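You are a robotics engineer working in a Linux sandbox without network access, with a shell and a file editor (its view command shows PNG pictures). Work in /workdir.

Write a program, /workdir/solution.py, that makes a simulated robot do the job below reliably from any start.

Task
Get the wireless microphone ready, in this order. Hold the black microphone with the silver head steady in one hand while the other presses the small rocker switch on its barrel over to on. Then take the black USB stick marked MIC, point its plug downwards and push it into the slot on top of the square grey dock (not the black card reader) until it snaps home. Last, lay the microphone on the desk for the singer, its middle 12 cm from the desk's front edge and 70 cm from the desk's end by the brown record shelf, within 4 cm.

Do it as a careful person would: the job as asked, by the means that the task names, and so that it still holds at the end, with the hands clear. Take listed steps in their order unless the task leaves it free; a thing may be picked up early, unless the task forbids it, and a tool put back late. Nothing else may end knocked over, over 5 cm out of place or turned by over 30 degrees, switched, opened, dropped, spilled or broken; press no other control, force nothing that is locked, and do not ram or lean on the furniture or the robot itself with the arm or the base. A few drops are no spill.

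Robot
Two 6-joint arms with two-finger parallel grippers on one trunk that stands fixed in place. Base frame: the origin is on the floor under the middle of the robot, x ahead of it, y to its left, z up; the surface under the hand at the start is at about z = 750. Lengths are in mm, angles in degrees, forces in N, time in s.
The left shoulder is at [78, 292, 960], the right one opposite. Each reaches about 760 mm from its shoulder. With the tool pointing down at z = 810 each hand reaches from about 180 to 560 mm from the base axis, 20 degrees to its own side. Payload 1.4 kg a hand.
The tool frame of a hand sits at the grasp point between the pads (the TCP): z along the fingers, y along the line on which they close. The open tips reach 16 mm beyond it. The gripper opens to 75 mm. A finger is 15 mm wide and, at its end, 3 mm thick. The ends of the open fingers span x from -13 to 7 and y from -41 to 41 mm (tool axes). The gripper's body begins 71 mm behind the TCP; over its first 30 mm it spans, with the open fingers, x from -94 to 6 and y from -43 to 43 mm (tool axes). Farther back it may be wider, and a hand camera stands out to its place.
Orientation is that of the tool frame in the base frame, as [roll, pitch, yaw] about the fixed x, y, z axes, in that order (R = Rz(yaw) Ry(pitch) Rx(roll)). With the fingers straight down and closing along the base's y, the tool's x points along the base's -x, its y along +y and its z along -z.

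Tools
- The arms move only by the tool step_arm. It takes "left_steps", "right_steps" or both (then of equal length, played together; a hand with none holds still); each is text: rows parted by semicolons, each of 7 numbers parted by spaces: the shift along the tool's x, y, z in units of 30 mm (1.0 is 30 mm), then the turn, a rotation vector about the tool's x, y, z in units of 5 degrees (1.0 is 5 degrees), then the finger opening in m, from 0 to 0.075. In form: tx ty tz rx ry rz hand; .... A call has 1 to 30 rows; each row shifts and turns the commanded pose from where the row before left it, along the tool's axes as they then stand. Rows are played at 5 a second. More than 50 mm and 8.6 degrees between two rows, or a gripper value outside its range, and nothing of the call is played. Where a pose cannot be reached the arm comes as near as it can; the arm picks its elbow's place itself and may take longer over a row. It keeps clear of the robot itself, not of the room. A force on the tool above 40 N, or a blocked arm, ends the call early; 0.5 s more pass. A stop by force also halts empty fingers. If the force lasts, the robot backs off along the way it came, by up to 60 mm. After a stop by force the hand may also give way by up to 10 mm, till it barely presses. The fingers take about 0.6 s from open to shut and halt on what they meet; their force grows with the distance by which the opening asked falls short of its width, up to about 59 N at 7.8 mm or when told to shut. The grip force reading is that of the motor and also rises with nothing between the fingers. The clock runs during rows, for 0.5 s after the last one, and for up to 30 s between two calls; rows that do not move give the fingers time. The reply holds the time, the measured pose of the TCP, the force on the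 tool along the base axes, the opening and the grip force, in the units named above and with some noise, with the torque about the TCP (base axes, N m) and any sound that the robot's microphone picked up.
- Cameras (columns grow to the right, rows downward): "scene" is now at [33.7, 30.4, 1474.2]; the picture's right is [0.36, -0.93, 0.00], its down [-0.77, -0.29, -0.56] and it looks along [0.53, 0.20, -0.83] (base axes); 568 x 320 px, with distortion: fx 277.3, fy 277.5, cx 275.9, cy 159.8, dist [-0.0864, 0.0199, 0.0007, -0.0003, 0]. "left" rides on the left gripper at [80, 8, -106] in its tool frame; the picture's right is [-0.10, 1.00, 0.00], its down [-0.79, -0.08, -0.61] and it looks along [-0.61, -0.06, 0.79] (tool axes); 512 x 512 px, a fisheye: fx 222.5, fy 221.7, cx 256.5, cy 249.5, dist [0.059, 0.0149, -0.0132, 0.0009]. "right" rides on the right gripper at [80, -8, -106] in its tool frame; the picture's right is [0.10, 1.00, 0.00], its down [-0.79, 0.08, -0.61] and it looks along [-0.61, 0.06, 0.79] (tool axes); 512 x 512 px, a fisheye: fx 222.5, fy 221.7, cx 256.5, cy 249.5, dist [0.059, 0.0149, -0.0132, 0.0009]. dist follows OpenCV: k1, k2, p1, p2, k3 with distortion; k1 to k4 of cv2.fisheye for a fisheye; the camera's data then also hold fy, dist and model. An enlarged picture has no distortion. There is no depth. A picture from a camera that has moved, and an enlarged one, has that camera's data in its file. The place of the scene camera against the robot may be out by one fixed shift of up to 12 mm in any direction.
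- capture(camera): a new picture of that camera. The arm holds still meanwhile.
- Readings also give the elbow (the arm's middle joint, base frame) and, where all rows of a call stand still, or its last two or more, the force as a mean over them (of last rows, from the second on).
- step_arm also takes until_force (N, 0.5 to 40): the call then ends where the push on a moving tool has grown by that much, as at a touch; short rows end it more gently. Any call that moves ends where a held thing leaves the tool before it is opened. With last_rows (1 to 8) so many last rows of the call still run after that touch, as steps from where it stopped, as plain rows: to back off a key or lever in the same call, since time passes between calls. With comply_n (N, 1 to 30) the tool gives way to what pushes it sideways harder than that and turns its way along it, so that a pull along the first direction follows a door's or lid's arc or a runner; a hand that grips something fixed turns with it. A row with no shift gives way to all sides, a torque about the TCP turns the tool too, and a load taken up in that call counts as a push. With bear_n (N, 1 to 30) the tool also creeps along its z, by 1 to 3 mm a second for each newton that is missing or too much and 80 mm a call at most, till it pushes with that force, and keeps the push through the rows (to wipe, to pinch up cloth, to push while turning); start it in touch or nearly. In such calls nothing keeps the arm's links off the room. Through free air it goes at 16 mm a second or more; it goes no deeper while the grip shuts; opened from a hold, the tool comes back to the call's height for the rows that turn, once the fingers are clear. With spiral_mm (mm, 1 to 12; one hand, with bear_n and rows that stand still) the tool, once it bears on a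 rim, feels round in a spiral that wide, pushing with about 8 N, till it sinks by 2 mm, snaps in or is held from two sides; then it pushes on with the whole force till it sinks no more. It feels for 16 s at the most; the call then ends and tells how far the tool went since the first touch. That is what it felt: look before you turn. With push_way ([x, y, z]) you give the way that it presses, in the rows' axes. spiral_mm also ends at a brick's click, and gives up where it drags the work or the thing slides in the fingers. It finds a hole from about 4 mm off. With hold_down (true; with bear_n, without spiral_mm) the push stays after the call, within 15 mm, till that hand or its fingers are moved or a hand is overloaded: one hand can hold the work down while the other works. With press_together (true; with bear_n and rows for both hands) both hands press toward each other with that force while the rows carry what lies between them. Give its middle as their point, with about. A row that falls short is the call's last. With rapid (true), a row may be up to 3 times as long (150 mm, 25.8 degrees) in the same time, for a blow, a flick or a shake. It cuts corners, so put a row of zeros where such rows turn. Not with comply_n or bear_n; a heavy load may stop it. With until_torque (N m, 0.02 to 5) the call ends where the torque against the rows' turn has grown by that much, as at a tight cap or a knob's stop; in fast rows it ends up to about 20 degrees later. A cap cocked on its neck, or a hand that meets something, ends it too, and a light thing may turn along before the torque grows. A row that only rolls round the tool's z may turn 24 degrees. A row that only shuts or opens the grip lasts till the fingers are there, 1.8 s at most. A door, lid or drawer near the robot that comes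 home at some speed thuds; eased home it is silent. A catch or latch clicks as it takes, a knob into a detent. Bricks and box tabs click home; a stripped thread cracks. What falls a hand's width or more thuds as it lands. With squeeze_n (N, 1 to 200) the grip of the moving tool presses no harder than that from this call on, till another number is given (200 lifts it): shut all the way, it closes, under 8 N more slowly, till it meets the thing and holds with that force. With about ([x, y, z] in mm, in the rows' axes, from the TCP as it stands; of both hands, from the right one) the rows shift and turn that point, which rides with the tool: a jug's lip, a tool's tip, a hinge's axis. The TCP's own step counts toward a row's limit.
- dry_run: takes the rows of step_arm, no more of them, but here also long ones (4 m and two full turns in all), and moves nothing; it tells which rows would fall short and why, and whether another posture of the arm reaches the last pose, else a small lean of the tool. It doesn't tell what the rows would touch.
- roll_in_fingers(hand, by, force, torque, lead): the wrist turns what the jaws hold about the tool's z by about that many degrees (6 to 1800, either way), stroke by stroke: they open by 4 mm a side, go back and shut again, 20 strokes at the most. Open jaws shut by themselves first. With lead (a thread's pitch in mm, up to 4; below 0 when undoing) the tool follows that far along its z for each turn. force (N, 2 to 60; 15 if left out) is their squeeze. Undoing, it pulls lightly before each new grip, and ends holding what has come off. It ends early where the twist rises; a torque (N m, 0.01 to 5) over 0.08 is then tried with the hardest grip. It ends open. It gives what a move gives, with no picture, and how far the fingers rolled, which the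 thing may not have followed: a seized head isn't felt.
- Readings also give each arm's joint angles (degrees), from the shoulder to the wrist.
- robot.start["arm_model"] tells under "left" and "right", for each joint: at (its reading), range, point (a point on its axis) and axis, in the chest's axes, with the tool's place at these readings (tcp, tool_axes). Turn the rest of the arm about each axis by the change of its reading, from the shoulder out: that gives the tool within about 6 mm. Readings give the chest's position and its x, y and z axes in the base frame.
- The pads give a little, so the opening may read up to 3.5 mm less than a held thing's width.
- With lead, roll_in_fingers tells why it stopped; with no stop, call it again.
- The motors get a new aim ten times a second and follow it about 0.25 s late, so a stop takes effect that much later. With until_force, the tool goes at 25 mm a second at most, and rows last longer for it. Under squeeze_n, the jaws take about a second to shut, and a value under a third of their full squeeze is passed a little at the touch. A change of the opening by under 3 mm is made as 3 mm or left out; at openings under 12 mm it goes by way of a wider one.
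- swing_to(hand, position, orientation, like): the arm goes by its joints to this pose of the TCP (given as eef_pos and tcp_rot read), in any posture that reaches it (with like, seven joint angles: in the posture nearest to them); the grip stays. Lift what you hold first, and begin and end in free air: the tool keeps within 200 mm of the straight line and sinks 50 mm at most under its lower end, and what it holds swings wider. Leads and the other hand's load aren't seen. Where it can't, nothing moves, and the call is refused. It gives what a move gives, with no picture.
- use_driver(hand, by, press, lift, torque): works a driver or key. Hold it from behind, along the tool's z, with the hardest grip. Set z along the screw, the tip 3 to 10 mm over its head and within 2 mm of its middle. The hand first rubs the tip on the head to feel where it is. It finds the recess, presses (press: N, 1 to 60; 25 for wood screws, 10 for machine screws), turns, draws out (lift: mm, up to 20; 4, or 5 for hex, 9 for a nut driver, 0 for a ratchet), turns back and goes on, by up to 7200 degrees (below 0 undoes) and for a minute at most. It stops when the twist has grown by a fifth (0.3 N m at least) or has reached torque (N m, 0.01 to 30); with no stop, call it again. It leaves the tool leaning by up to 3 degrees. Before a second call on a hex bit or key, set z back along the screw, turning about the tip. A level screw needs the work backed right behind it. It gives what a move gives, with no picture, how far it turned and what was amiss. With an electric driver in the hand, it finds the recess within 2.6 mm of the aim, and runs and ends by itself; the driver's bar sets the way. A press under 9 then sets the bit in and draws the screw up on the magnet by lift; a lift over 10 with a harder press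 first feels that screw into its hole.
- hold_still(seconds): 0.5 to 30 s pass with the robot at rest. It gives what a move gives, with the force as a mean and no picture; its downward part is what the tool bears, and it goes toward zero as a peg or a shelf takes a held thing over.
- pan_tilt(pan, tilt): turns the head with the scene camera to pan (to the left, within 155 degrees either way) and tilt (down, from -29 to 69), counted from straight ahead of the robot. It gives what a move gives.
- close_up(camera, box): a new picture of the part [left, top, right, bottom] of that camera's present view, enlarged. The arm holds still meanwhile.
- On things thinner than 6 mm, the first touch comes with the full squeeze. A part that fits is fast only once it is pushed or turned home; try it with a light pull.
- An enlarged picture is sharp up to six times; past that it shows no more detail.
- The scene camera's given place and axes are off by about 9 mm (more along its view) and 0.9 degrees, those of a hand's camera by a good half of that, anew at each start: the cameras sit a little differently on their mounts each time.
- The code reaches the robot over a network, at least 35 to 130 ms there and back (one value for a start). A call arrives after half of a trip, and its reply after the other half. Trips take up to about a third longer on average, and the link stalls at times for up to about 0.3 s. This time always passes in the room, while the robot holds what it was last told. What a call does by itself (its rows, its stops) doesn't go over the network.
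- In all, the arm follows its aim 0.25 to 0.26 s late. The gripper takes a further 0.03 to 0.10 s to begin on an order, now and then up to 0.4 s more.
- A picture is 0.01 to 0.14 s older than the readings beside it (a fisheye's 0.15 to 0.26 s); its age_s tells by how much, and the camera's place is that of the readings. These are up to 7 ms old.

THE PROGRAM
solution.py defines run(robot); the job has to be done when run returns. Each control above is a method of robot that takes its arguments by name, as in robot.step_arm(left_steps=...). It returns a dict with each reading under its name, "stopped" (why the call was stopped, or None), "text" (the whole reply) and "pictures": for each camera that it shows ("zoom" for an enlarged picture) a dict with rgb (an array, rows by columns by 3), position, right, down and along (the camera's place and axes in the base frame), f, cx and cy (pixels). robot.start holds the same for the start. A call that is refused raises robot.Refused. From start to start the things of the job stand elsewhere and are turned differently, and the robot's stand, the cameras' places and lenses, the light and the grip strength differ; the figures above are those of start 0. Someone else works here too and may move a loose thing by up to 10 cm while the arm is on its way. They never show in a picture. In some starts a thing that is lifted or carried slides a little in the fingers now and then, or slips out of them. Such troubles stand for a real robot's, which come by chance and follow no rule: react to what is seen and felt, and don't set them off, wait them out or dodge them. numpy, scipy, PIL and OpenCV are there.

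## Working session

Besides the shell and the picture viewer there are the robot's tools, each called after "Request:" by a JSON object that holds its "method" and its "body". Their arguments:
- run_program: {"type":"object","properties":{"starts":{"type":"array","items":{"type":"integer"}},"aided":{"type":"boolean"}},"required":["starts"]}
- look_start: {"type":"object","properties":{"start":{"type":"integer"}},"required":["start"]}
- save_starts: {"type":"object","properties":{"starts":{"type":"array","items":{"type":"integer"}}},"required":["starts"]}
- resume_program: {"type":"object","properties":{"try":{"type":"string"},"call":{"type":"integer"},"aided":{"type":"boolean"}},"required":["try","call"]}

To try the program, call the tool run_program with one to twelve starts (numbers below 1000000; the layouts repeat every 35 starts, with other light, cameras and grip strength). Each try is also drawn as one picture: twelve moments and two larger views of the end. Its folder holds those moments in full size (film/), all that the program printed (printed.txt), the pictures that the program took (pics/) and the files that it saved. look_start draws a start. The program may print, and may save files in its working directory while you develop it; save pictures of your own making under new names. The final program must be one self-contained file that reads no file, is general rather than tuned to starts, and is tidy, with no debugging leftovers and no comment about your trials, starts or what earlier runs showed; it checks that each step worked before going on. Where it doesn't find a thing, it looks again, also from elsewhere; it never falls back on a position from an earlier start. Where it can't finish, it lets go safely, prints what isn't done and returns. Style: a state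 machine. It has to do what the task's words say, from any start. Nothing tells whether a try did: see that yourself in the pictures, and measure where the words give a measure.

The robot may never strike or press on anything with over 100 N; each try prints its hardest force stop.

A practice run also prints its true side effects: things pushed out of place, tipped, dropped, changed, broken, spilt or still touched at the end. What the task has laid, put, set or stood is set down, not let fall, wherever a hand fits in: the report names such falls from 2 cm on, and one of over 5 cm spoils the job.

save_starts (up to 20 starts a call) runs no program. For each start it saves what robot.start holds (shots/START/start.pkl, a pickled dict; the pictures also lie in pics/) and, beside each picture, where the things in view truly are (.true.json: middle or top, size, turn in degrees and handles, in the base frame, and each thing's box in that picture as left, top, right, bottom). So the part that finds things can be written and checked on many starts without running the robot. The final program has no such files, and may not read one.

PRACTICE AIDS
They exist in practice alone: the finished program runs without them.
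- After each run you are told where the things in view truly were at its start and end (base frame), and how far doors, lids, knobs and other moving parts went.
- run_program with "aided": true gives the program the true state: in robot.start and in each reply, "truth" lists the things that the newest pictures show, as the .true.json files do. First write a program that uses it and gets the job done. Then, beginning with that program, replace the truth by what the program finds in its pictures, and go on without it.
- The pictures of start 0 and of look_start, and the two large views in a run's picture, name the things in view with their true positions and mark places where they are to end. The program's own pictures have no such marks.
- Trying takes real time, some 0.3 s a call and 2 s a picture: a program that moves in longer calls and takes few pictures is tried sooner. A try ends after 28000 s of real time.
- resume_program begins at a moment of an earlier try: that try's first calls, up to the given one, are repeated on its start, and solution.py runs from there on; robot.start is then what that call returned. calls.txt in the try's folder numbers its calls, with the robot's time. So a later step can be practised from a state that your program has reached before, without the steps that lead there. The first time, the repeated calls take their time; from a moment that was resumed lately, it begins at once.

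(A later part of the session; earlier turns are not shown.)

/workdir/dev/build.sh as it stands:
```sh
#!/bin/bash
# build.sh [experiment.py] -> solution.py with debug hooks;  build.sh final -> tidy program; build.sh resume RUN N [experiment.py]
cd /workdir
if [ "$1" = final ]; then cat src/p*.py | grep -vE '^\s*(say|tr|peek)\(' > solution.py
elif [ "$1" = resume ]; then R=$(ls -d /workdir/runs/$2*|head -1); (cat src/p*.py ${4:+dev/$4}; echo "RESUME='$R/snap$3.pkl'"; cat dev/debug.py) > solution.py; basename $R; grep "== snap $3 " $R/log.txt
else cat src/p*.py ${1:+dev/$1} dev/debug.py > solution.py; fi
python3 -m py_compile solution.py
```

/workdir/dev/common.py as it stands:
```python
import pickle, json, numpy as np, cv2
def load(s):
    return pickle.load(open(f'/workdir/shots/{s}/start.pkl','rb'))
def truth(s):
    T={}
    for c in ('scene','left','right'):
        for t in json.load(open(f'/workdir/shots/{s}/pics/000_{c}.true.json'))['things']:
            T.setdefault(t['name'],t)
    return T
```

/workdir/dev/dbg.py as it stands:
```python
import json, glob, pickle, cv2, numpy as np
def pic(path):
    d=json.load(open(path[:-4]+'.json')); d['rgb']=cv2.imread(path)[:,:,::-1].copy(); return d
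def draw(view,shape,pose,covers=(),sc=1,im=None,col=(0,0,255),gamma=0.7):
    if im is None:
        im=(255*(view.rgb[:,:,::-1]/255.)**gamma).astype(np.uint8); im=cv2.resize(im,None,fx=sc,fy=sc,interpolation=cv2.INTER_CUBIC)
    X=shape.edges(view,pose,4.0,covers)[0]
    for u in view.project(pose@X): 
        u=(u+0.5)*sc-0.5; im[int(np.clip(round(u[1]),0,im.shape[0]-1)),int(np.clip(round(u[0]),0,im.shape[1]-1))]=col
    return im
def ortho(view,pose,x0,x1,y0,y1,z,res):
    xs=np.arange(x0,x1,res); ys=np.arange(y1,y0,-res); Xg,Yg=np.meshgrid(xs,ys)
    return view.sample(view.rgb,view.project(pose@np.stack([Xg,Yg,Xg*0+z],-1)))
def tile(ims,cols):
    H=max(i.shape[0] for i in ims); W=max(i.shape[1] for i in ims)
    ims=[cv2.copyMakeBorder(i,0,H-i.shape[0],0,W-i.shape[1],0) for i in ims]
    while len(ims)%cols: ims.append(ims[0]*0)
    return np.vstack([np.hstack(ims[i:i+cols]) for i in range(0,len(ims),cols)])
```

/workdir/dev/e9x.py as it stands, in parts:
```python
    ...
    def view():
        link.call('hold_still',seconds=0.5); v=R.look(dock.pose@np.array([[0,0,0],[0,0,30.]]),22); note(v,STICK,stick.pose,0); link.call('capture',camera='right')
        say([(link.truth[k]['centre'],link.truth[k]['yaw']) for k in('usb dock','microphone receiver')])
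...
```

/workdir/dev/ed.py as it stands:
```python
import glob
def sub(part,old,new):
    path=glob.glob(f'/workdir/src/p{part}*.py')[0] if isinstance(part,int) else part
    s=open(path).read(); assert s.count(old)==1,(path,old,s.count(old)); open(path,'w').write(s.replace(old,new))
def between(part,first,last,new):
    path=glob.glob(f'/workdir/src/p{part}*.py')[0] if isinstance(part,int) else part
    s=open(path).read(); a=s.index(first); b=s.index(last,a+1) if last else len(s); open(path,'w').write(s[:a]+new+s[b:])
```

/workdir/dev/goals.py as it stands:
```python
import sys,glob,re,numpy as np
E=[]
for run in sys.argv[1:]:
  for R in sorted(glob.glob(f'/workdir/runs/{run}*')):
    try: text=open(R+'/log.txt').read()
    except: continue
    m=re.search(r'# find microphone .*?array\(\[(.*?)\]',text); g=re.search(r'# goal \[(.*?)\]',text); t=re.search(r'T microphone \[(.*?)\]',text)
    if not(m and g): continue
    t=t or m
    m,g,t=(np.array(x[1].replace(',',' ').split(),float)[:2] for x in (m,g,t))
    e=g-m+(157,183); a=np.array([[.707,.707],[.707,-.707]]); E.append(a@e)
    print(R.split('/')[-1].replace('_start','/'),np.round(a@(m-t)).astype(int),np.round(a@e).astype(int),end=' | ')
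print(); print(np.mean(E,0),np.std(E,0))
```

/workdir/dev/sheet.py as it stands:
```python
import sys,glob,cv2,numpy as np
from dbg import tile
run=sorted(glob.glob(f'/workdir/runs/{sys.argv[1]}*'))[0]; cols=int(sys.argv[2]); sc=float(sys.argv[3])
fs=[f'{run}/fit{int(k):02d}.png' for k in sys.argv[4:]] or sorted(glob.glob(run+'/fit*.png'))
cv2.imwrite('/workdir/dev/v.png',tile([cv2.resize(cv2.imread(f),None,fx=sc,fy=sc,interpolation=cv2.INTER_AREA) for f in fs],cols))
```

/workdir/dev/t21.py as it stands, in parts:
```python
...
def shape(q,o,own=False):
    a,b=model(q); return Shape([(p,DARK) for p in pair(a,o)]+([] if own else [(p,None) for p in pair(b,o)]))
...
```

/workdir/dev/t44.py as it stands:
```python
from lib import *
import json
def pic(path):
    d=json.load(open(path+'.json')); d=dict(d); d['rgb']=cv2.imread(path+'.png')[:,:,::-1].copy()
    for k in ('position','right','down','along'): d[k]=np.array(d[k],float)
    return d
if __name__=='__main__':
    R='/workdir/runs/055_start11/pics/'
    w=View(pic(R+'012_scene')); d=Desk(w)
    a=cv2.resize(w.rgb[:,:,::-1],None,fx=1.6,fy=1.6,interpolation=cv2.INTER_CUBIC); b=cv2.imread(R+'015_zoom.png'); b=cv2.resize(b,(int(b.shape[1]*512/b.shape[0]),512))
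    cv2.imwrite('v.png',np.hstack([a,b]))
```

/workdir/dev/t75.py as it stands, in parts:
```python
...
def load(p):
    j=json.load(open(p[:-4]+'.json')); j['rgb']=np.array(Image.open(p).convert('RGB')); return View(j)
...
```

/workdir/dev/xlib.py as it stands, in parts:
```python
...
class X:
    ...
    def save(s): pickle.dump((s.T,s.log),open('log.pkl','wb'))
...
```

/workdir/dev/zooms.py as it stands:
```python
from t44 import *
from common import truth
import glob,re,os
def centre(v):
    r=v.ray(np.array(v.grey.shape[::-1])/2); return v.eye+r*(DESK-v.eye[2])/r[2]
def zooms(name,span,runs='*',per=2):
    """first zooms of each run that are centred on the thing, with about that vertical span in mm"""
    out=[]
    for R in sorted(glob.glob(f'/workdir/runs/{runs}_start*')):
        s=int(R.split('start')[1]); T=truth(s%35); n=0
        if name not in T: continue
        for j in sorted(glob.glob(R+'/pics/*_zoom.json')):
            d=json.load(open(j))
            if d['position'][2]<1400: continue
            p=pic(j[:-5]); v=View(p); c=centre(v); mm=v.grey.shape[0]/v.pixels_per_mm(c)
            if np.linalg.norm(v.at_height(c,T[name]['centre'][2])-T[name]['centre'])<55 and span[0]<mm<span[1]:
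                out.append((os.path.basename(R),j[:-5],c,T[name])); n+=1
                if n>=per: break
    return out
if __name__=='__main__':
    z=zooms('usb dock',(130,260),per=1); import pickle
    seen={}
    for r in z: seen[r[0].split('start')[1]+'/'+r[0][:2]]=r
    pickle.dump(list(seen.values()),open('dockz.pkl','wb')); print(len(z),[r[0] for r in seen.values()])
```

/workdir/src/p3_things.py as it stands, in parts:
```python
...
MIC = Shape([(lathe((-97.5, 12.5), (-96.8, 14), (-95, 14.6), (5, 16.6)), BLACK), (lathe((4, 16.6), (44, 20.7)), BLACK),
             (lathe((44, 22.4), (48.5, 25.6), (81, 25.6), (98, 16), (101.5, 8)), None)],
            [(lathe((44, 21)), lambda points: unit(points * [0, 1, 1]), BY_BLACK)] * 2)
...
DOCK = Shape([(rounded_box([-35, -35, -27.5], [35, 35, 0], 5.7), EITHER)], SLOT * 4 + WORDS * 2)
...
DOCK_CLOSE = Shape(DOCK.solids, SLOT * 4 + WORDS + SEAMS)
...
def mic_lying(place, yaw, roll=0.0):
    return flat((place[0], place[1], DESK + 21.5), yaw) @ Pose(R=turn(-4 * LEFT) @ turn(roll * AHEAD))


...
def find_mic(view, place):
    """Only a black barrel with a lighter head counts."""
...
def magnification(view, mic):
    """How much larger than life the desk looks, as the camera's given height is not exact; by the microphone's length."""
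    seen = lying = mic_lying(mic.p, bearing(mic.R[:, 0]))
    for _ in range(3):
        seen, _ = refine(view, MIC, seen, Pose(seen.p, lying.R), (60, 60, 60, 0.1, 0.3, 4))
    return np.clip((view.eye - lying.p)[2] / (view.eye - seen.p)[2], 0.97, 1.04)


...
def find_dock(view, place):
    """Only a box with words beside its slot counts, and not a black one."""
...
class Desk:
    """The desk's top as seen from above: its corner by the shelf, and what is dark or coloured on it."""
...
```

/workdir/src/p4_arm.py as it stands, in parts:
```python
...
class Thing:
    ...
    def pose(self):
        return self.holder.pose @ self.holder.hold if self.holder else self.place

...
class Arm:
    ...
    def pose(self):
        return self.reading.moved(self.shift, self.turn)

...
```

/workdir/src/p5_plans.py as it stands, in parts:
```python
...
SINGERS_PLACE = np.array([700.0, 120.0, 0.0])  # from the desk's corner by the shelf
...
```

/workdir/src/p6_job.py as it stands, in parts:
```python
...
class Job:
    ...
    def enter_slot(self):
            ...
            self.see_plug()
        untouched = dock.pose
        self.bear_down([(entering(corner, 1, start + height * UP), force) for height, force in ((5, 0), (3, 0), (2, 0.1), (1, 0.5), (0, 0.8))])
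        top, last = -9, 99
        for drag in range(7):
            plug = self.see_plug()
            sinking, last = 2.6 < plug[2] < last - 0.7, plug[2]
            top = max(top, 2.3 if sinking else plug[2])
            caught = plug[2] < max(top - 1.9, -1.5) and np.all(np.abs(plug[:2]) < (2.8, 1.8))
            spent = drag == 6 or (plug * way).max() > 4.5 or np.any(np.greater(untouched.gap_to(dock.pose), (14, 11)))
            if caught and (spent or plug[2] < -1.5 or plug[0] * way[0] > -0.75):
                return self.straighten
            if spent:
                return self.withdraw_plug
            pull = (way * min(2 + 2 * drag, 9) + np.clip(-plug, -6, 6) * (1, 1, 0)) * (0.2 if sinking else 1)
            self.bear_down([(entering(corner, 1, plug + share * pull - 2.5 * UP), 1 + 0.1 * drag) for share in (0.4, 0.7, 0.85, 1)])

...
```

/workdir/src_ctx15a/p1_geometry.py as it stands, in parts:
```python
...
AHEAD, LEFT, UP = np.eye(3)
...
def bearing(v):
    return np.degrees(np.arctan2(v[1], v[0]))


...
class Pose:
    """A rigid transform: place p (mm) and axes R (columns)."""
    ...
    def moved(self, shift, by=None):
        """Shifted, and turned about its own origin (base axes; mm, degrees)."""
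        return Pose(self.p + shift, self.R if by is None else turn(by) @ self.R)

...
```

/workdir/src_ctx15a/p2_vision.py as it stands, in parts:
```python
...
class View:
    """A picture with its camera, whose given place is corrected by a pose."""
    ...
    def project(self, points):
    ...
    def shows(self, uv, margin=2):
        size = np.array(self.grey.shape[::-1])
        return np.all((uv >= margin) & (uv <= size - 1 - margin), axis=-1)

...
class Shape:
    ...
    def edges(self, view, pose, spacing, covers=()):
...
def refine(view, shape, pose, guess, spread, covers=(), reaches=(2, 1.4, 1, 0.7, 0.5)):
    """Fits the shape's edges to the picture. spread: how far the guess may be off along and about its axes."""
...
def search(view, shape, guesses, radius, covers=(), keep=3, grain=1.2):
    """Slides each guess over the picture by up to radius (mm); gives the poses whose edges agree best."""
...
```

```bash
cd /workdir/dev && export OMP_NUM_THREADS=1; head -14 ../runs/089_start156/log.txt | cut -c1-200 | grep "#"; python3 goals.py 078 082 | tail -3; cat > t100.py <<'EOF'
from zooms import *
from dbg import tile
R='/workdir/runs/089_start156'; js=sorted(glob.glob(R+'/pics/*.json'))[:6]; print(js)
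w=View(pic([j for j in js if 'scene' in j][-1][:-5])); z=View(pic([j for j in js if 'zoom' in j][0][:-5]))
d=Desk(w); print(d.corner.p,bearing(d.corner.R[:,0]))
im=cv2.resize(w.rgb[:,:,::-1].copy(),None,fx=2,fy=2,interpolation=cv2.INTER_CUBIC)
for a in ((1,0,0),(0,1,0)):
    for s in range(0,900,25):
        u=w.project(d.corner@(np.array(a)*s*1.0))*2+0.5; cv2.circle(im,(int(u[0]),int(u[1])),1,(0,0,255),-1)
mic,sc=find_mic(z,np.array([577,158,750.])); print(sc,magnification(z,mic))
zi=z.rgb[:,:,::-1].copy()
seen = lying = mic_lying(mic.p, bearing(mic.R[:, 0]))
for _ in range(3): seen, s = refine(z, MIC, seen, Pose(seen.p, lying.R), (60, 60, 60, 0.1, 0.3, 4)); print(seen.p,s)
for u in z.project(seen@MIC.edges(z,seen,4.0,())[0]):
    if z.shows(u): zi[int(round(u[1])),int(round(u[0]))]=(0,0,255)
zi=cv2.resize(zi,None,fx=640/zi.shape[0],fy=640/zi.shape[0])
cv2.imwrite('v.png',np.hstack([im,zi]))
EOF
python3 t100.py
```

```text
# travel right 0 101 [143, 163]
# travel left 0 100 [156, 160]
# find microphone [577. 158. 750.] 0.85 (array([572.5, 137.9, 771.5]), -69, 0)
# roll -11.422519392770726
# scale 1.0000632980543696
# find dock [646. -55. 750.] 0.96 (array([634.4, -55.8, 777.8]), -91, 0)
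078/122 [0 0] [-6  3] | 078/123 [0 0] [0 6] | 078/124 [0 0] [-2  6] | 078/125 [0 0] [ 7 -3] | 078/126 [0 0] [ 278 -646] | 078/127 [0 0] [-8  5] | 078/128 [0 0] [5 1] | 078/129 [0 0] [-13   5] | 078/130 [0 0] [6 4] | 082/131 [0 0] [ 289 -644] | 082/132 [0 0] [2 7] | 082/133 [0 0] [0 0] | 082/134 [0 0] [2 6] | 082/135 [0 0] [-3 -2] | 082/136 [0 0] [7 5] | 082/137 [0 0] [-4  2] | 082/138 [0 0] [-8  5] | 082/139 [0 0] [-1  6] | 
[ 30.66808889 -68.71254444] [ 89.71399932 203.75390816]
['/workdir/runs/089_start156/pics/000_left.json', '/workdir/runs/089_start156/pics/000_right.json', '/workdir/runs/089_start156/pics/000_scene.json', '/workdir/runs/089_start156/pics/010_scene.json', '/workdir/runs/089_start156/pics/011_zoom.json', '/workdir/runs/089_start156/pics/012_zoom.json']
[842.9 549.4 750. ] -135.0
0.8508645583100641 1.0000632980543696
[572.5 137.6 771.7] 0.8402217423254059
[572.5 137.6 771.6] 0.8420946911016037
[572.6 137.6 771.5] 0.8398447651180793
```

View /workdir/dev/v.png

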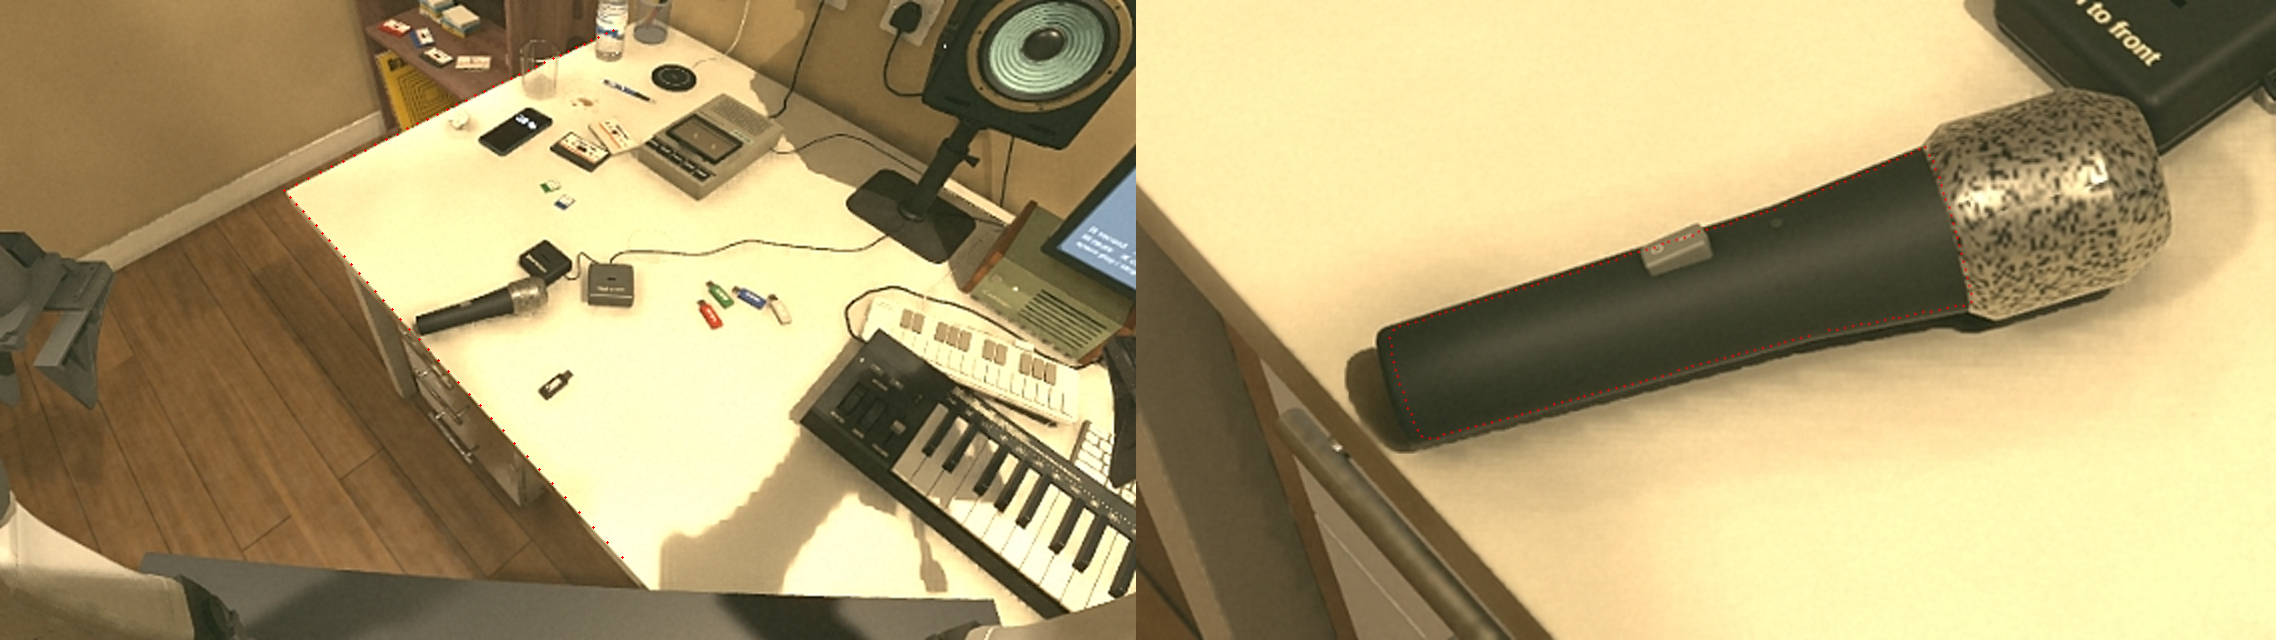

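```bash
cd /workdir/dev && export OMP_NUM_THREADS=1 OPENBLAS_NUM_THREADS=1; sed -n '/^def refine/,/^def search/p' ../src/p2*; cat > t101.py <<'EOF'
from zooms import *
import re,pickle,os
def mag2(view,mic):
    lying=mic_lying(mic.p,bearing(mic.R[:,0])); neck=lying@(44*AHEAD); out=[]
    for scale in (0.975,0.99,1.005,1.02,1.035):
        seen=lying.moved((view.eye-neck)*(1-1/scale))
        for _ in range(2): seen,fit=refine(view,MIC,seen,Pose(seen.p,lying.R),(60,60,60,0.1,0.3,4))
        out.append((fit,(view.eye-lying.p)[2]/(view.eye-seen.p)[2]))
    return out
rows=[]
for R in sorted(sum((glob.glob(f'/workdir/runs/{r}*') for r in ('072','073','078','082','085','089')),[])):
    text=open(R+'/log.txt').read().split('== snap 2')[0]
    finds=re.findall(r'# find microphone \[(.*?)\] (\S+)',text)
    k=int(np.argmax([float(f[1]) for f in finds]))
    js=sorted(glob.glob(R+'/pics/*.json'))
    w=View(pic([j for j in js if 'scene' in j][1][:-5])); z=View(pic([j for j in js if 'zoom' in j][k][:-5]))
    d=Desk(w); mic,sc=find_mic(z,np.array(finds[k][0].split(),float))
    out=mag2(z,mic); m1=magnification(z,mic); m2=max(out)[1]
    err=lambda m:round(((d.corner@(SINGERS_PLACE*m)-mic.p)[:2]+(157,183))@(.707,.707))
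    rows.append((err(1),err(m1),err(m2)))
    print(R[-3:],rows[-1],' '.join(f'{f:.2f}/{m:.3f}' for f,m in out) if abs(rows[-1][1])>9 or abs(rows[-1][2])>9 else '',flush=True)
print(np.mean(rows,0),np.std(rows,0),np.abs(rows).max(0))
EOF
time python3 t101.py | tr '\n' ';' | sed 's/ ;/;/g'
```

```text
def refine(view, shape, pose, guess, spread, covers=(), reaches=(2, 1.4, 1, 0.7, 0.5)):
    """Fits the shape's edges to the picture. spread: how far the guess may be off along and about its axes."""
    prior = np.kron(np.eye(2), guess.R.T) / np.array(spread, float)[:, None]
    for reach in np.maximum(2, np.array(reaches) * view.pixels_per_mm(pose.p)):
        X, normal, tone = shape.edges(view, pose, 4.0, covers)
        uv = view.project(pose @ X)
        X, uv, normal, tone = (column[view.shows(uv)] for column in (X, uv, normal, tone))
        if len(X) < 12:
            return pose, 0.0
        gap, strength = nearest_edges(view, uv, normal, tone, reach)
        slope = np.column_stack([
            np.sum((view.project(pose.moved(d[:3], d[3:]) @ X) - uv) * normal, axis=1) / 0.01
            for d in 0.01 * np.eye(6)])
        trust = np.clip(strength / 0.4, 0, 1)
        off, step = np.concatenate(guess.way_to(pose)), np.zeros(6)
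        for width in (reach, reach / 2, reach / 3, reach / 4):
            weight = trust / (1 + ((gap - slope @ step) / width) ** 2) ** 2 / max(4.0, reach ** 2)
            system = slope.T @ (slope * weight[:, None]) + prior.T @ prior
            step = np.linalg.solve(system, slope.T @ (gap * weight) - prior.T @ prior @ off)
        pose = pose.moved(step[:3], step[3:])
    change = rises(view, view.project(pose @ X), normal, tone, np.array([-reach, reach]), 1)
    return pose, float(np.mean(np.tanh(change / 0.6)))


def search(view, shape, guesses, radius, covers=(), keep=3, grain=1.2):
105 (10, -3, -2);106 (11, 9, 9);108 (-1, -5, -5);109 (7, -12, -11) 0.84/1.026 0.84/1.026 0.84/1.026 0.84/1.026 0.84/1.026;110 (16, 3, 3);111 (12, -11, -11) 0.92/1.032 0.92/1.032 0.92/1.032 0.92/1.032 0.92/1.032;112 (13, -5, -5);113 (19, -4, -4);114 (14, -3, -3);115 (8, 2, 2);116 (5, -9, -9);117 (6, -5, -5);118 (17, 7, 7);119 (-3, 2, 2);120 (23, -3, -3);121 (9, 11, 11) 0.88/0.996 0.88/0.996 0.88/0.997 0.88/0.997 0.88/0.997;122 (3, -6, -6);123 (11, 0, 0);124 (10, -2, -1);125 (5, 7, 7);126 (11, -6, -6);127 (0, -8, -8);128 (33, 5, 8);129 (14, -13, -13) 0.88/1.039 0.88/1.039 0.88/1.039 0.88/1.039 0.88/1.039;130 (34, 6, 4);131 (15, 4, 4);132 (6, 2, 2);133 (25, -1, 0);134 (0, 2, 2);135 (13, -3, -3);136 (-5, 7, 7);137 (7, -4, -4);138 (-8, -8, -8);139 (22, -1, 0);140 (9, 1, 1);141 (1, -9, -9);142 (13, 2, 2);143 (4, -2, -2);144 (11, 1, 1);145 (7, 4, 4);146 (3, 0, 0);147 (-13, -3, -3);148 (5, 2, 2);149 (21, 7, 7);150 (-3, 3, 3);151 (13, -3, -3);152 (9, 8, 8);153 (4, -1, -1);154 (0, -4, -4);155 (6, 1, 1);156 (23, 23, 22) 0.84/1.000 0.84/1.000 0.84/1.000 0.84/1.000 0.84/1.000;157 (-3, -3, -3);158 (4, -7, -7);159 (-8, 3, 3);[ 8.7 -0.4 -0.3] [9.5 6.3 6.3] [34 23 22];
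real	2m9.026s
user	2m9.399s
sys	0m1.140s
```

```bash
cd /workdir/dev && export OMP_NUM_THREADS=1 OPENBLAS_NUM_THREADS=1; cat > t102.py <<'EOF'
from zooms import *
import re,pickle,os
def mag(view,shape,pose,twist):
    seen=pose
    for _ in range(3): seen,fit=refine(view,shape,seen,Pose(seen.p,pose.R),(60,60,60,*twist))
    return (view.eye-pose.p)[2]/(view.eye-seen.p)[2]
rows=[]
for R in sorted(sum((glob.glob(f'/workdir/runs/{r}*') for r in ('072','073','078','082','085','089')),[]))[int(sys.argv[1])::2]:
    text=open(R+'/log.txt').read().split('== snap 2')[0]
    finds=re.findall(r'# find (microphone|dock) \[(.*?)\] (\S+)',text)
    k,kd=(int(np.argmax([float(f[2])*(f[0]==n) for f in finds])) for n in('microphone','dock'))
    js=sorted(glob.glob(R+'/pics/*.json')); zs=[j for j in js if 'zoom' in j]
    w=View(pic([j for j in js if 'scene' in j][1][:-5])); z=View(pic(zs[k][:-5])); zd=View(pic(zs[kd][:-5]))
    d=Desk(w); mic,sc=find_mic(z,np.array(finds[k][1].split(),float)); dock,sd=find_dock(zd,np.array(finds[kd][1].split(),float))
    e=((d.corner@SINGERS_PLACE-mic.p)[:2]+(157,183))@(.707,.707)
    rows.append((int(R[-3:]),e/700,magnification(z,mic)-1,mag(zd,DOCK,dock,(2,2,2))-1,mag(zd,DOCK_CLOSE,dock,(2,2,2))-1))
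np.save(f'mag{sys.argv[1]}.npy',rows)
EOF
(python3 t102.py 0 & python3 t102.py 1; wait); python3 - <<'EOF'
import numpy as np
np.set_printoptions(precision=2,suppress=True,linewidth=200)
a=np.vstack([np.load('/workdir/dev/mag0.npy'),np.load('/workdir/dev/mag1.npy')]); a[:,1:]*=700
print(a[a[:,0]==156]); print(a[:,1:].mean(0),a[:,1:].std(0)); print(np.corrcoef(a[:,1:].T))
for cols in ([2],[3],[4],[2,3],[2,4]):
    X=np.column_stack([a[:,cols],np.ones(len(a))]); c=np.linalg.lstsq(X,a[:,1],rcond=None)[0]; r=a[:,1]-X@c; print(cols,c,r.std().round(1),np.abs(r).max().round(1))
for name,p in(('mean',(a[:,2]+a[:,3])/2),('meanc',(a[:,2]+a[:,4])/2),('dock',a[:,3])): r=a[:,1]-p; print(name,r.mean().round(1),r.std().round(1),np.abs(r).max().round(1))
EOF
```

```text
[[156.    22.57   0.04   2.4    2.78]]
[ 8.62  8.97 -0.95  0.79] [9.5  9.93 9.43 9.35]
[[1.   0.79 0.71 0.7 ]
 [0.79 1.   0.74 0.75]
 [0.71 0.74 1.   0.99]
 [0.7  0.75 0.99 1.  ]]
[2] [0.75 1.85] 5.8 20.7
[3] [0.71 9.29] 6.7 19.2
[4] [0.71 8.06] 6.8 19.8
[2, 3] [0.56 0.27 3.83] 5.6 18.1
[2, 4] [0.57 0.26 3.29] 5.6 18.5
mean 4.6 5.9 21.3
meanc 3.7 5.9 21.2
dock 9.6 7.3 26.8
```

```bash
cd /workdir && for r in runs/085* runs/089*; do echo -n "${r: -3}: "; grep -oE "^== snap [0-9]+ (enter_slot|press_switch|push_home|take_stick|lay_mic|recover|hand_over)" $r/log.txt | awk '{print $4}' | sort | uniq -c | awk '{printf "%s %s, ", $2,$1}'; echo; done; awk '/== snap 13 /,/== snap 23 /' runs/089_start156/log.txt | grep -E "^(#|==|!!)" | grep -v travel | cut -c1-150 | head -90
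```

```text
140: enter_slot 1, lay_mic 1, press_switch 1, push_home 1, take_stick 2, 
141: enter_slot 1, lay_mic 2, press_switch 3, push_home 1, take_stick 2, 
142: enter_slot 2, lay_mic 1, press_switch 1, push_home 1, recover 2, take_stick 2, 
143: enter_slot 1, hand_over 1, lay_mic 2, press_switch 1, push_home 1, recover 1, take_stick 2, 
144: enter_slot 1, lay_mic 1, press_switch 1, push_home 1, take_stick 2, 
145: enter_slot 1, hand_over 1, lay_mic 1, press_switch 3, push_home 1, take_stick 1, 
146: enter_slot 1, hand_over 1, lay_mic 1, press_switch 1, push_home 1, take_stick 1, 
147: enter_slot 3, hand_over 1, lay_mic 1, press_switch 2, push_home 1, take_stick 1, 
148: enter_slot 3, hand_over 1, lay_mic 1, press_switch 3, push_home 1, recover 2, take_stick 2, 
149: enter_slot 1, hand_over 1, lay_mic 1, press_switch 1, push_home 1, take_stick 2, 
150: enter_slot 1, hand_over 1, lay_mic 1, press_switch 3, push_home 1, take_stick 2, 
151: enter_slot 1, hand_over 1, lay_mic 2, press_switch 1, push_home 1, take_stick 1, 
152: enter_slot 2, hand_over 1, lay_mic 1, press_switch 7, push_home 1, recover 2, take_stick 1, 
153: enter_slot 1, hand_over 1, lay_mic 1, press_switch 1, push_home 1, take_stick 2, 
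154: enter_slot 1, hand_over 1, lay_mic 1, press_switch 2, push_home 1, take_stick 2, 
155: enter_slot 1, lay_mic 1, press_switch 1, push_home 1, take_stick 1, 
156: enter_slot 4, hand_over 1, lay_mic 1, press_switch 1, push_home 1, recover 1, take_stick 2, 
157: enter_slot 1, hand_over 1, lay_mic 2, press_switch 1, push_home 1, take_stick 2, 
158: enter_slot 1, hand_over 1, lay_mic 1, press_switch 16, push_home 1, recover 3, take_stick 2, 
159: enter_slot 1, hand_over 1, lay_mic 2, press_switch 1, push_home 1, take_stick 1, 
== snap 13 enter_slot call 165 t 299.9
# corners [1 1 0] drift (array([0., 0., 0.]), array([0., 0., 0.]))
# seen [-6.4 -5.7  7.8]
# seen [-5.4 -5.3  3.7]
# plug [-4.6 -5.5 -0. ] [-14.5  13.7   0.2] [13.  -1.  -0.8]
# seen [-4.6 -4.7  0.9]
# plug [-4.  -3.7  0.6] [-14.8  14.2   0.7] [13.  -1.  -0.8]
# seen [-4.7 -4.1  0.9]
# plug [-3.7 -2.9  0.8] [-15.   14.1   0.9] [13.  -1.  -0.8]
# seen [-4.3 -4.3  0.8]
# plug [-3.8 -2.   0.9] [-15.   14.6   1.2] [13.  -1.  -0.8]
# seen [-4.  -2.3  0.4]
# plug [-2.5 -0.2  0.3] [-15.1  14.6   1.4] [13.  -1.  -0.8]
# seen [-2.6 -0.9  0.2]
# plug [ 1.3  2.9 -0. ] [-15.   14.4   0.8] [13.  -1.  -0.8]
# seen [0.5 1.9 0.3]
# plug [ 1.8  3.8 -2.5] [-14.6  14.5   0.8] [13.  -1.  -0.8]
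# seen [ 0.1  4.3 -3. ]
== snap 14 withdraw_plug call 194 t 333.5
# seen [3.5 8.3 9.1]
== snap 15 enter_slot call 198 t 338.9
# corners [1 1 0] drift (array([ 2.3, -4.3,  2. ]), array([-0.1,  1.6,  2.6]))
# seen [-2.4 -1.8  9.2]
# plug [-2.8 -4.7 -1.8] [-14.4  13.7   0.1] [14.8 -2.6 -0.7]
# seen [-2.  -5.3 -0.2]
# plug [ 0.5 -1.9 -0.4] [-14.4  14.1   0.3] [14.8 -2.6 -0.7]
# seen [-1.5 -3.9 -0.3]
# plug [ 0.6  1.4 -0.2] [-14.3  14.    0.5] [14.8 -2.6 -0.7]
# seen [-0.  -1.3 -0.1]
# plug [ 1.4  3.2 -0.2] [-14.2  14.3   0.3] [14.8 -2.6 -0.7]
# seen [1.  0.7 0. ]
# plug [ 4.1  4.2 -2.8] [-14.8  14.4   0.3] [14.8 -2.6 -0.7]
# seen [-0.4  3.1 -2.7]
# plug [ 1.9  5.8 -3.1] [-14.6  14.6   0.7] [14.8 -2.6 -0.7]
# seen [-0.4  4.2 -3.4]
== snap 16 withdraw_plug call 221 t 366.1
# seen [4.3 6.1 8. ]
== snap 17 aim_stick call 225 t 372.8
== snap 18 enter_slot call 236 t 394.6
# corners [-1  1  0] drift (array([ 14.8, -12.6,   0.7]), array([-0.7, -0. ,  5.8]))
# seen [ 4.1 -2.4  7.7]
# plug [ 2.8 -3.8  0.6] [-14.3 -14.1   0.4] [16.5 -3.5 -1. ]
# seen [ 4.1 -4.4  1.5]
# plug [-0.   1.9  1.5] [-14.1 -14.5  -0.4] [16.5 -3.5 -1. ]
# seen [2.3 0.7 0.7]
# plug [-1.   3.2 -2.4] [-14.4 -14.6  -0.5] [16.5 -3.5 -1. ]
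# seen [ 0.8  1.9 -2.2]
# plug [-2.7  4.9 -2.1] [-14.3 -14.4  -0.4] [16.5 -3.5 -1. ]
# seen [ 1.5  3.2 -2.8]
!! enter_slot: the right arm cannot reach that far
== snap 19 recover call 253 t 414.1
== snap 20 survey call 256 t 425.1
# find dock [653.1 -57.9 778.8] 0.91 (array([652.8, -58.6, 777.6]), -85, 0)
== snap 21 aim_stick call 260 t 427.5
== snap 22 enter_slot call 271 t 451.2
# corners [1 1 0] drift (array([18.6, -3. , -0.3]), array([ 0.4, -0.2,  6.1]))
# seen [-7.8 -3.8  8.7]
# seen [-5.6 -6.6  3. ]
# plug [-6.2 -2.7 -0.3] [-14.1  14.    0.3] [13.6 -1.7 -1.4]
# seen [-6.2 -3.6  1.6]
# plug [-3.4  0.5  0.4] [-14.1  14.    0.5] [13.6 -1.7 -1.4]
# seen [-3.9  0.1  0.7]
# plug [-2.7  2.3 -0.5] [-14.2  14.3   0.7] [13.6 -1.7 -1.4]
# seen [-3.1  1.2 -0.4]
# plug [-0.   4.3 -1.5] [-14.2  14.5   0.5] [13.6 -1.7 -1.4]
# seen [-0.2  0.9 -1.5]
== snap 23 straighten call 291 t 474.2
```

```bash
cd /workdir && awk '/== snap 12 /,/== snap 23 /' runs/089_start156/log.txt | grep -E "fit [0-9]+ stick|==" | cut -c1-150;  python3 dev/sheet.py 089_start156 4 0.75 40 41 42 43 49 50 51 62
```

```text
== snap 12 aim_stick call 154 t 278.7
   fit 29 stick 0.99 [ 0.7 -0.3 -2. ] [ 0.2 -1.1  0.1]
   fit 32 stick 0.99 [-0.   0.5  0.3] [ 0.   0.7 -0. ]
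== snap 13 enter_slot call 165 t 299.9
   fit 33 stick 0.99 [ 0.2 -0.2 -0. ] [0.1 0.6 0.2]
== snap 14 withdraw_plug call 194 t 333.5
== snap 15 enter_slot call 198 t 338.9
   fit 44 stick 1.00 [-0.2  0.1 -0.1] [-0.   0.6  0.2]
== snap 16 withdraw_plug call 221 t 366.1
== snap 17 aim_stick call 225 t 372.8
   fit 53 stick 0.92 [ 0.  -0.3 -0.1] [-0.6  1.6  0. ]
   fit 56 stick 0.89 [ 0.2 -0.   0.2] [-0.   0.8 -0. ]
== snap 18 enter_slot call 236 t 394.6
   fit 57 stick 0.99 [0.1 0.5 0.8] [ 0.1 -0.6  0.2]
== snap 19 recover call 253 t 414.1
== snap 20 survey call 256 t 425.1
== snap 21 aim_stick call 260 t 427.5
   fit 63 stick 0.96 [-0.3  0.1 -0.7] [ 1.  -2.8  0.1]
   fit 66 stick 0.99 [-0.7 -0.2  0.1] [-0.1  1.4 -0. ]
== snap 22 enter_slot call 271 t 451.2
   fit 67 stick 1.00 [ 0.3 -0.   0.1] [-0.   0.2  0. ]
== snap 23 straighten call 291 t 474.2
```

View /workdir/dev/v.png

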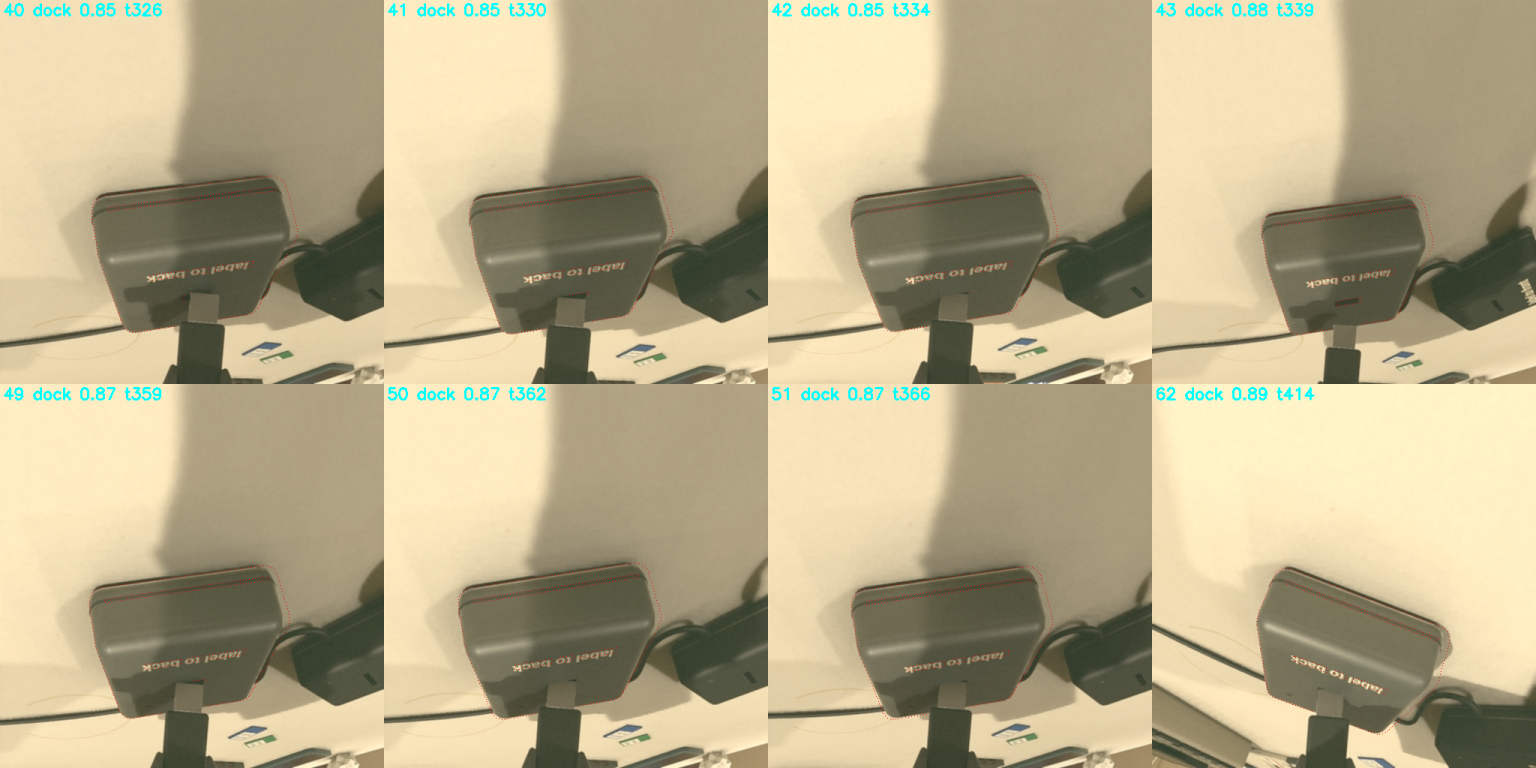

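```bash
cd /workdir && python3 - <<'EOF'
import glob,re,numpy as np
for R in sorted(sum((glob.glob(f'runs/{r}*') for r in ('078','082','085','089')),[])):
    text=open(R+'/log.txt').read(); blocks=text.split('== snap')[1:]
    side=re.findall(r'# insertion \S+ (\S+) (\S+)',text)
    for i,b in enumerate(blocks):
        if b.split()[1]!='enter_slot': continue
        nxt=[x.split()[1] for x in blocks[i+1:i+3]]
        if nxt==['straighten','push_home']: continue
        seen=[np.array(x.split(),float).tolist() for x in re.findall(r'# seen \[(.*?)\]',b)]
        print(R[-3:],side[-1],re.search(r'corners (\[.*?\])',b)[1],nxt[0],[s[2] for s in seen],seen[-2:])
EOF
```

```text
122 ('0', '55') [1. 1. 0.] straighten [9.6, 10.2, 3.6, 3.2, 3.2, 3.0, 2.9, 2.8, 1.3] [[-2.1, 0.3, 2.8], [-0.0, -0.6, 1.3]]
122 ('0', '55') [1. 1. 0.] withdraw_plug [9.5, 7.4, 3.3] [[2.3, -17.2, 7.4], [8.1, -7.1, 3.3]]
122 ('0', '55') [1. 1. 0.] withdraw_plug [7.0, 4.1, 2.0] [[1.9, -20.6, 4.1], [10.5, -9.2, 2.0]]
122 ('0', '55') [1. 1. 0.] recover [6.1, 6.5, 2.5, 2.8, 2.6, 2.3, 1.0, 2.5] [[-1.5, -7.9, 1.0], [1.2, -8.0, 2.5]]
123 ('180', '55') [1. 1. 0.] straighten [5.3, 4.4, 2.2, 2.2, 1.3, -0.3] [[-1.5, 0.5, 1.3], [-1.1, 0.8, -0.3]]
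123 ('180', '55') [-1.  1.  0.] withdraw_plug [6.7, 0.5, 0.7, 0.2, 0.2, -0.1, -1.0, -4.7] [[0.1, 0.5, -1.0], [2.0, 4.1, -4.7]]
123 ('180', '55') [-1.  1.  0.] straighten [9.6, 7.9, 1.7, -0.2, -0.4] [[-4.0, 0.3, -0.2], [-2.1, 0.3, -0.4]]
125 ('90', '40') [ 1. -1.  0.] straighten [9.9, 7.2, -0.5, -1.5] [[-6.0, 2.6, -0.5], [1.0, 0.7, -1.5]]
126 ('-90', '30') [-1.  1.  0.] straighten [7.7, 4.9, 2.1, 2.5, 1.4, 1.0, 0.3] [[2.5, -3.1, 1.0], [0.9, -1.3, 0.3]]
126 ('-90', '30') [-1.  1.  0.] straighten [10.8, 6.6, 1.5, 0.8, -0.9] [[1.9, -1.3, 0.8], [0.9, -0.8, -0.9]]
129 ('180', '45') [1. 1. 0.] straighten [3.2, 5.6, 2.4, 2.4, 2.4, 2.7, 1.0, -0.3, -0.4] [[-3.0, -1.3, -0.3], [-2.2, -0.8, -0.4]]
129 ('180', '45') [1. 1. 0.] withdraw_plug [3.4, 4.0, 2.6, 2.7, 2.4, 2.4, 2.1, 1.6, 1.8] [[-0.5, -2.2, 1.6], [-0.3, -1.5, 1.8]]
129 ('180', '45') [-1.  1.  0.] straighten [2.6, 3.1, 2.3, 2.0, 2.5, 2.1, 1.4, -0.3] [[2.6, -1.1, 1.4], [1.9, 0.1, -0.3]]
134 ('180', '55') [1 1 0] recover [5.8, 5.0, 2.1] [[-5.0, -3.4, 5.0], [-4.1, -2.7, 2.1]]
134 ('180', '55') [1 1 0] straighten [6.6, 5.3, 2.3, -0.7, -0.9] [[-1.0, 0.2, -0.7], [-0.5, 0.3, -0.9]]
142 ('0', '55') [-1 -1  0] withdraw_plug [9.0, 2.3] [[4.1, 2.5, 9.0], [4.8, 15.1, 2.3]]
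147 ('-90', '30') [-1 -1  0] straighten [2.8, 4.0, 1.2, 1.7, 1.5, 1.1, -0.7, -1.3] [[1.6, -0.5, -0.7], [0.5, -0.5, -1.3]]
147 ('-90', '30') [-1 -1  0] straighten [8.6, 1.6, 1.4, -1.0] [[3.3, 1.1, 1.4], [0.7, -0.6, -1.0]]
148 ('-90', '45') [-1 -1  0] recover [7.9, 0.9, 0.8, -0.4, -0.1] [[0.9, -0.3, -0.4], [0.5, -0.2, -0.1]]
148 ('-90', '45') [-1  1  0] withdraw_plug [7.3, 2.5, 1.4, 1.2, 1.7] [[-0.5, -3.1, 1.2], [-5.3, -1.6, 1.7]]
152 ('180', '40') [1 1 0] straighten [5.4, 6.1, 3.6, 2.1, 1.2, -2.3] [[-0.1, -0.2, 1.2], [-0.5, 0.5, -2.3]]
156 ('180', '55') [1 1 0] withdraw_plug [7.8, 3.7, 0.9, 0.9, 0.8, 0.4, 0.2, 0.3, -3.0] [[0.5, 1.9, 0.3], [0.1, 4.3, -3.0]]
156 ('180', '55') [1 1 0] withdraw_plug [9.2, -0.2, -0.3, -0.1, 0.0, -2.7, -3.4] [[-0.4, 3.1, -2.7], [-0.4, 4.2, -3.4]]
156 ('180', '55') [-1  1  0] recover [7.7, 1.5, 0.7, -2.2, -2.8] [[0.8, 1.9, -2.2], [1.5, 3.2, -2.8]]
```

```bash
cd /workdir/dev && cat > /tmp/ed1.py <<'EOF'
from ed import *
sub(6,'''np.all(np.abs(plug[:2]) < (2.8, 1.8))''','''np.all(np.abs(plug[:2]) + min(plug[2], 0) < (2.8, 1.8))''')
EOF
PYTHONPATH=. python3 /tmp/ed1.py; cd ..; dev/build.sh; rm -rf src_ctx15b; cp -r src src_ctx15b
```

```text
(no output)
```

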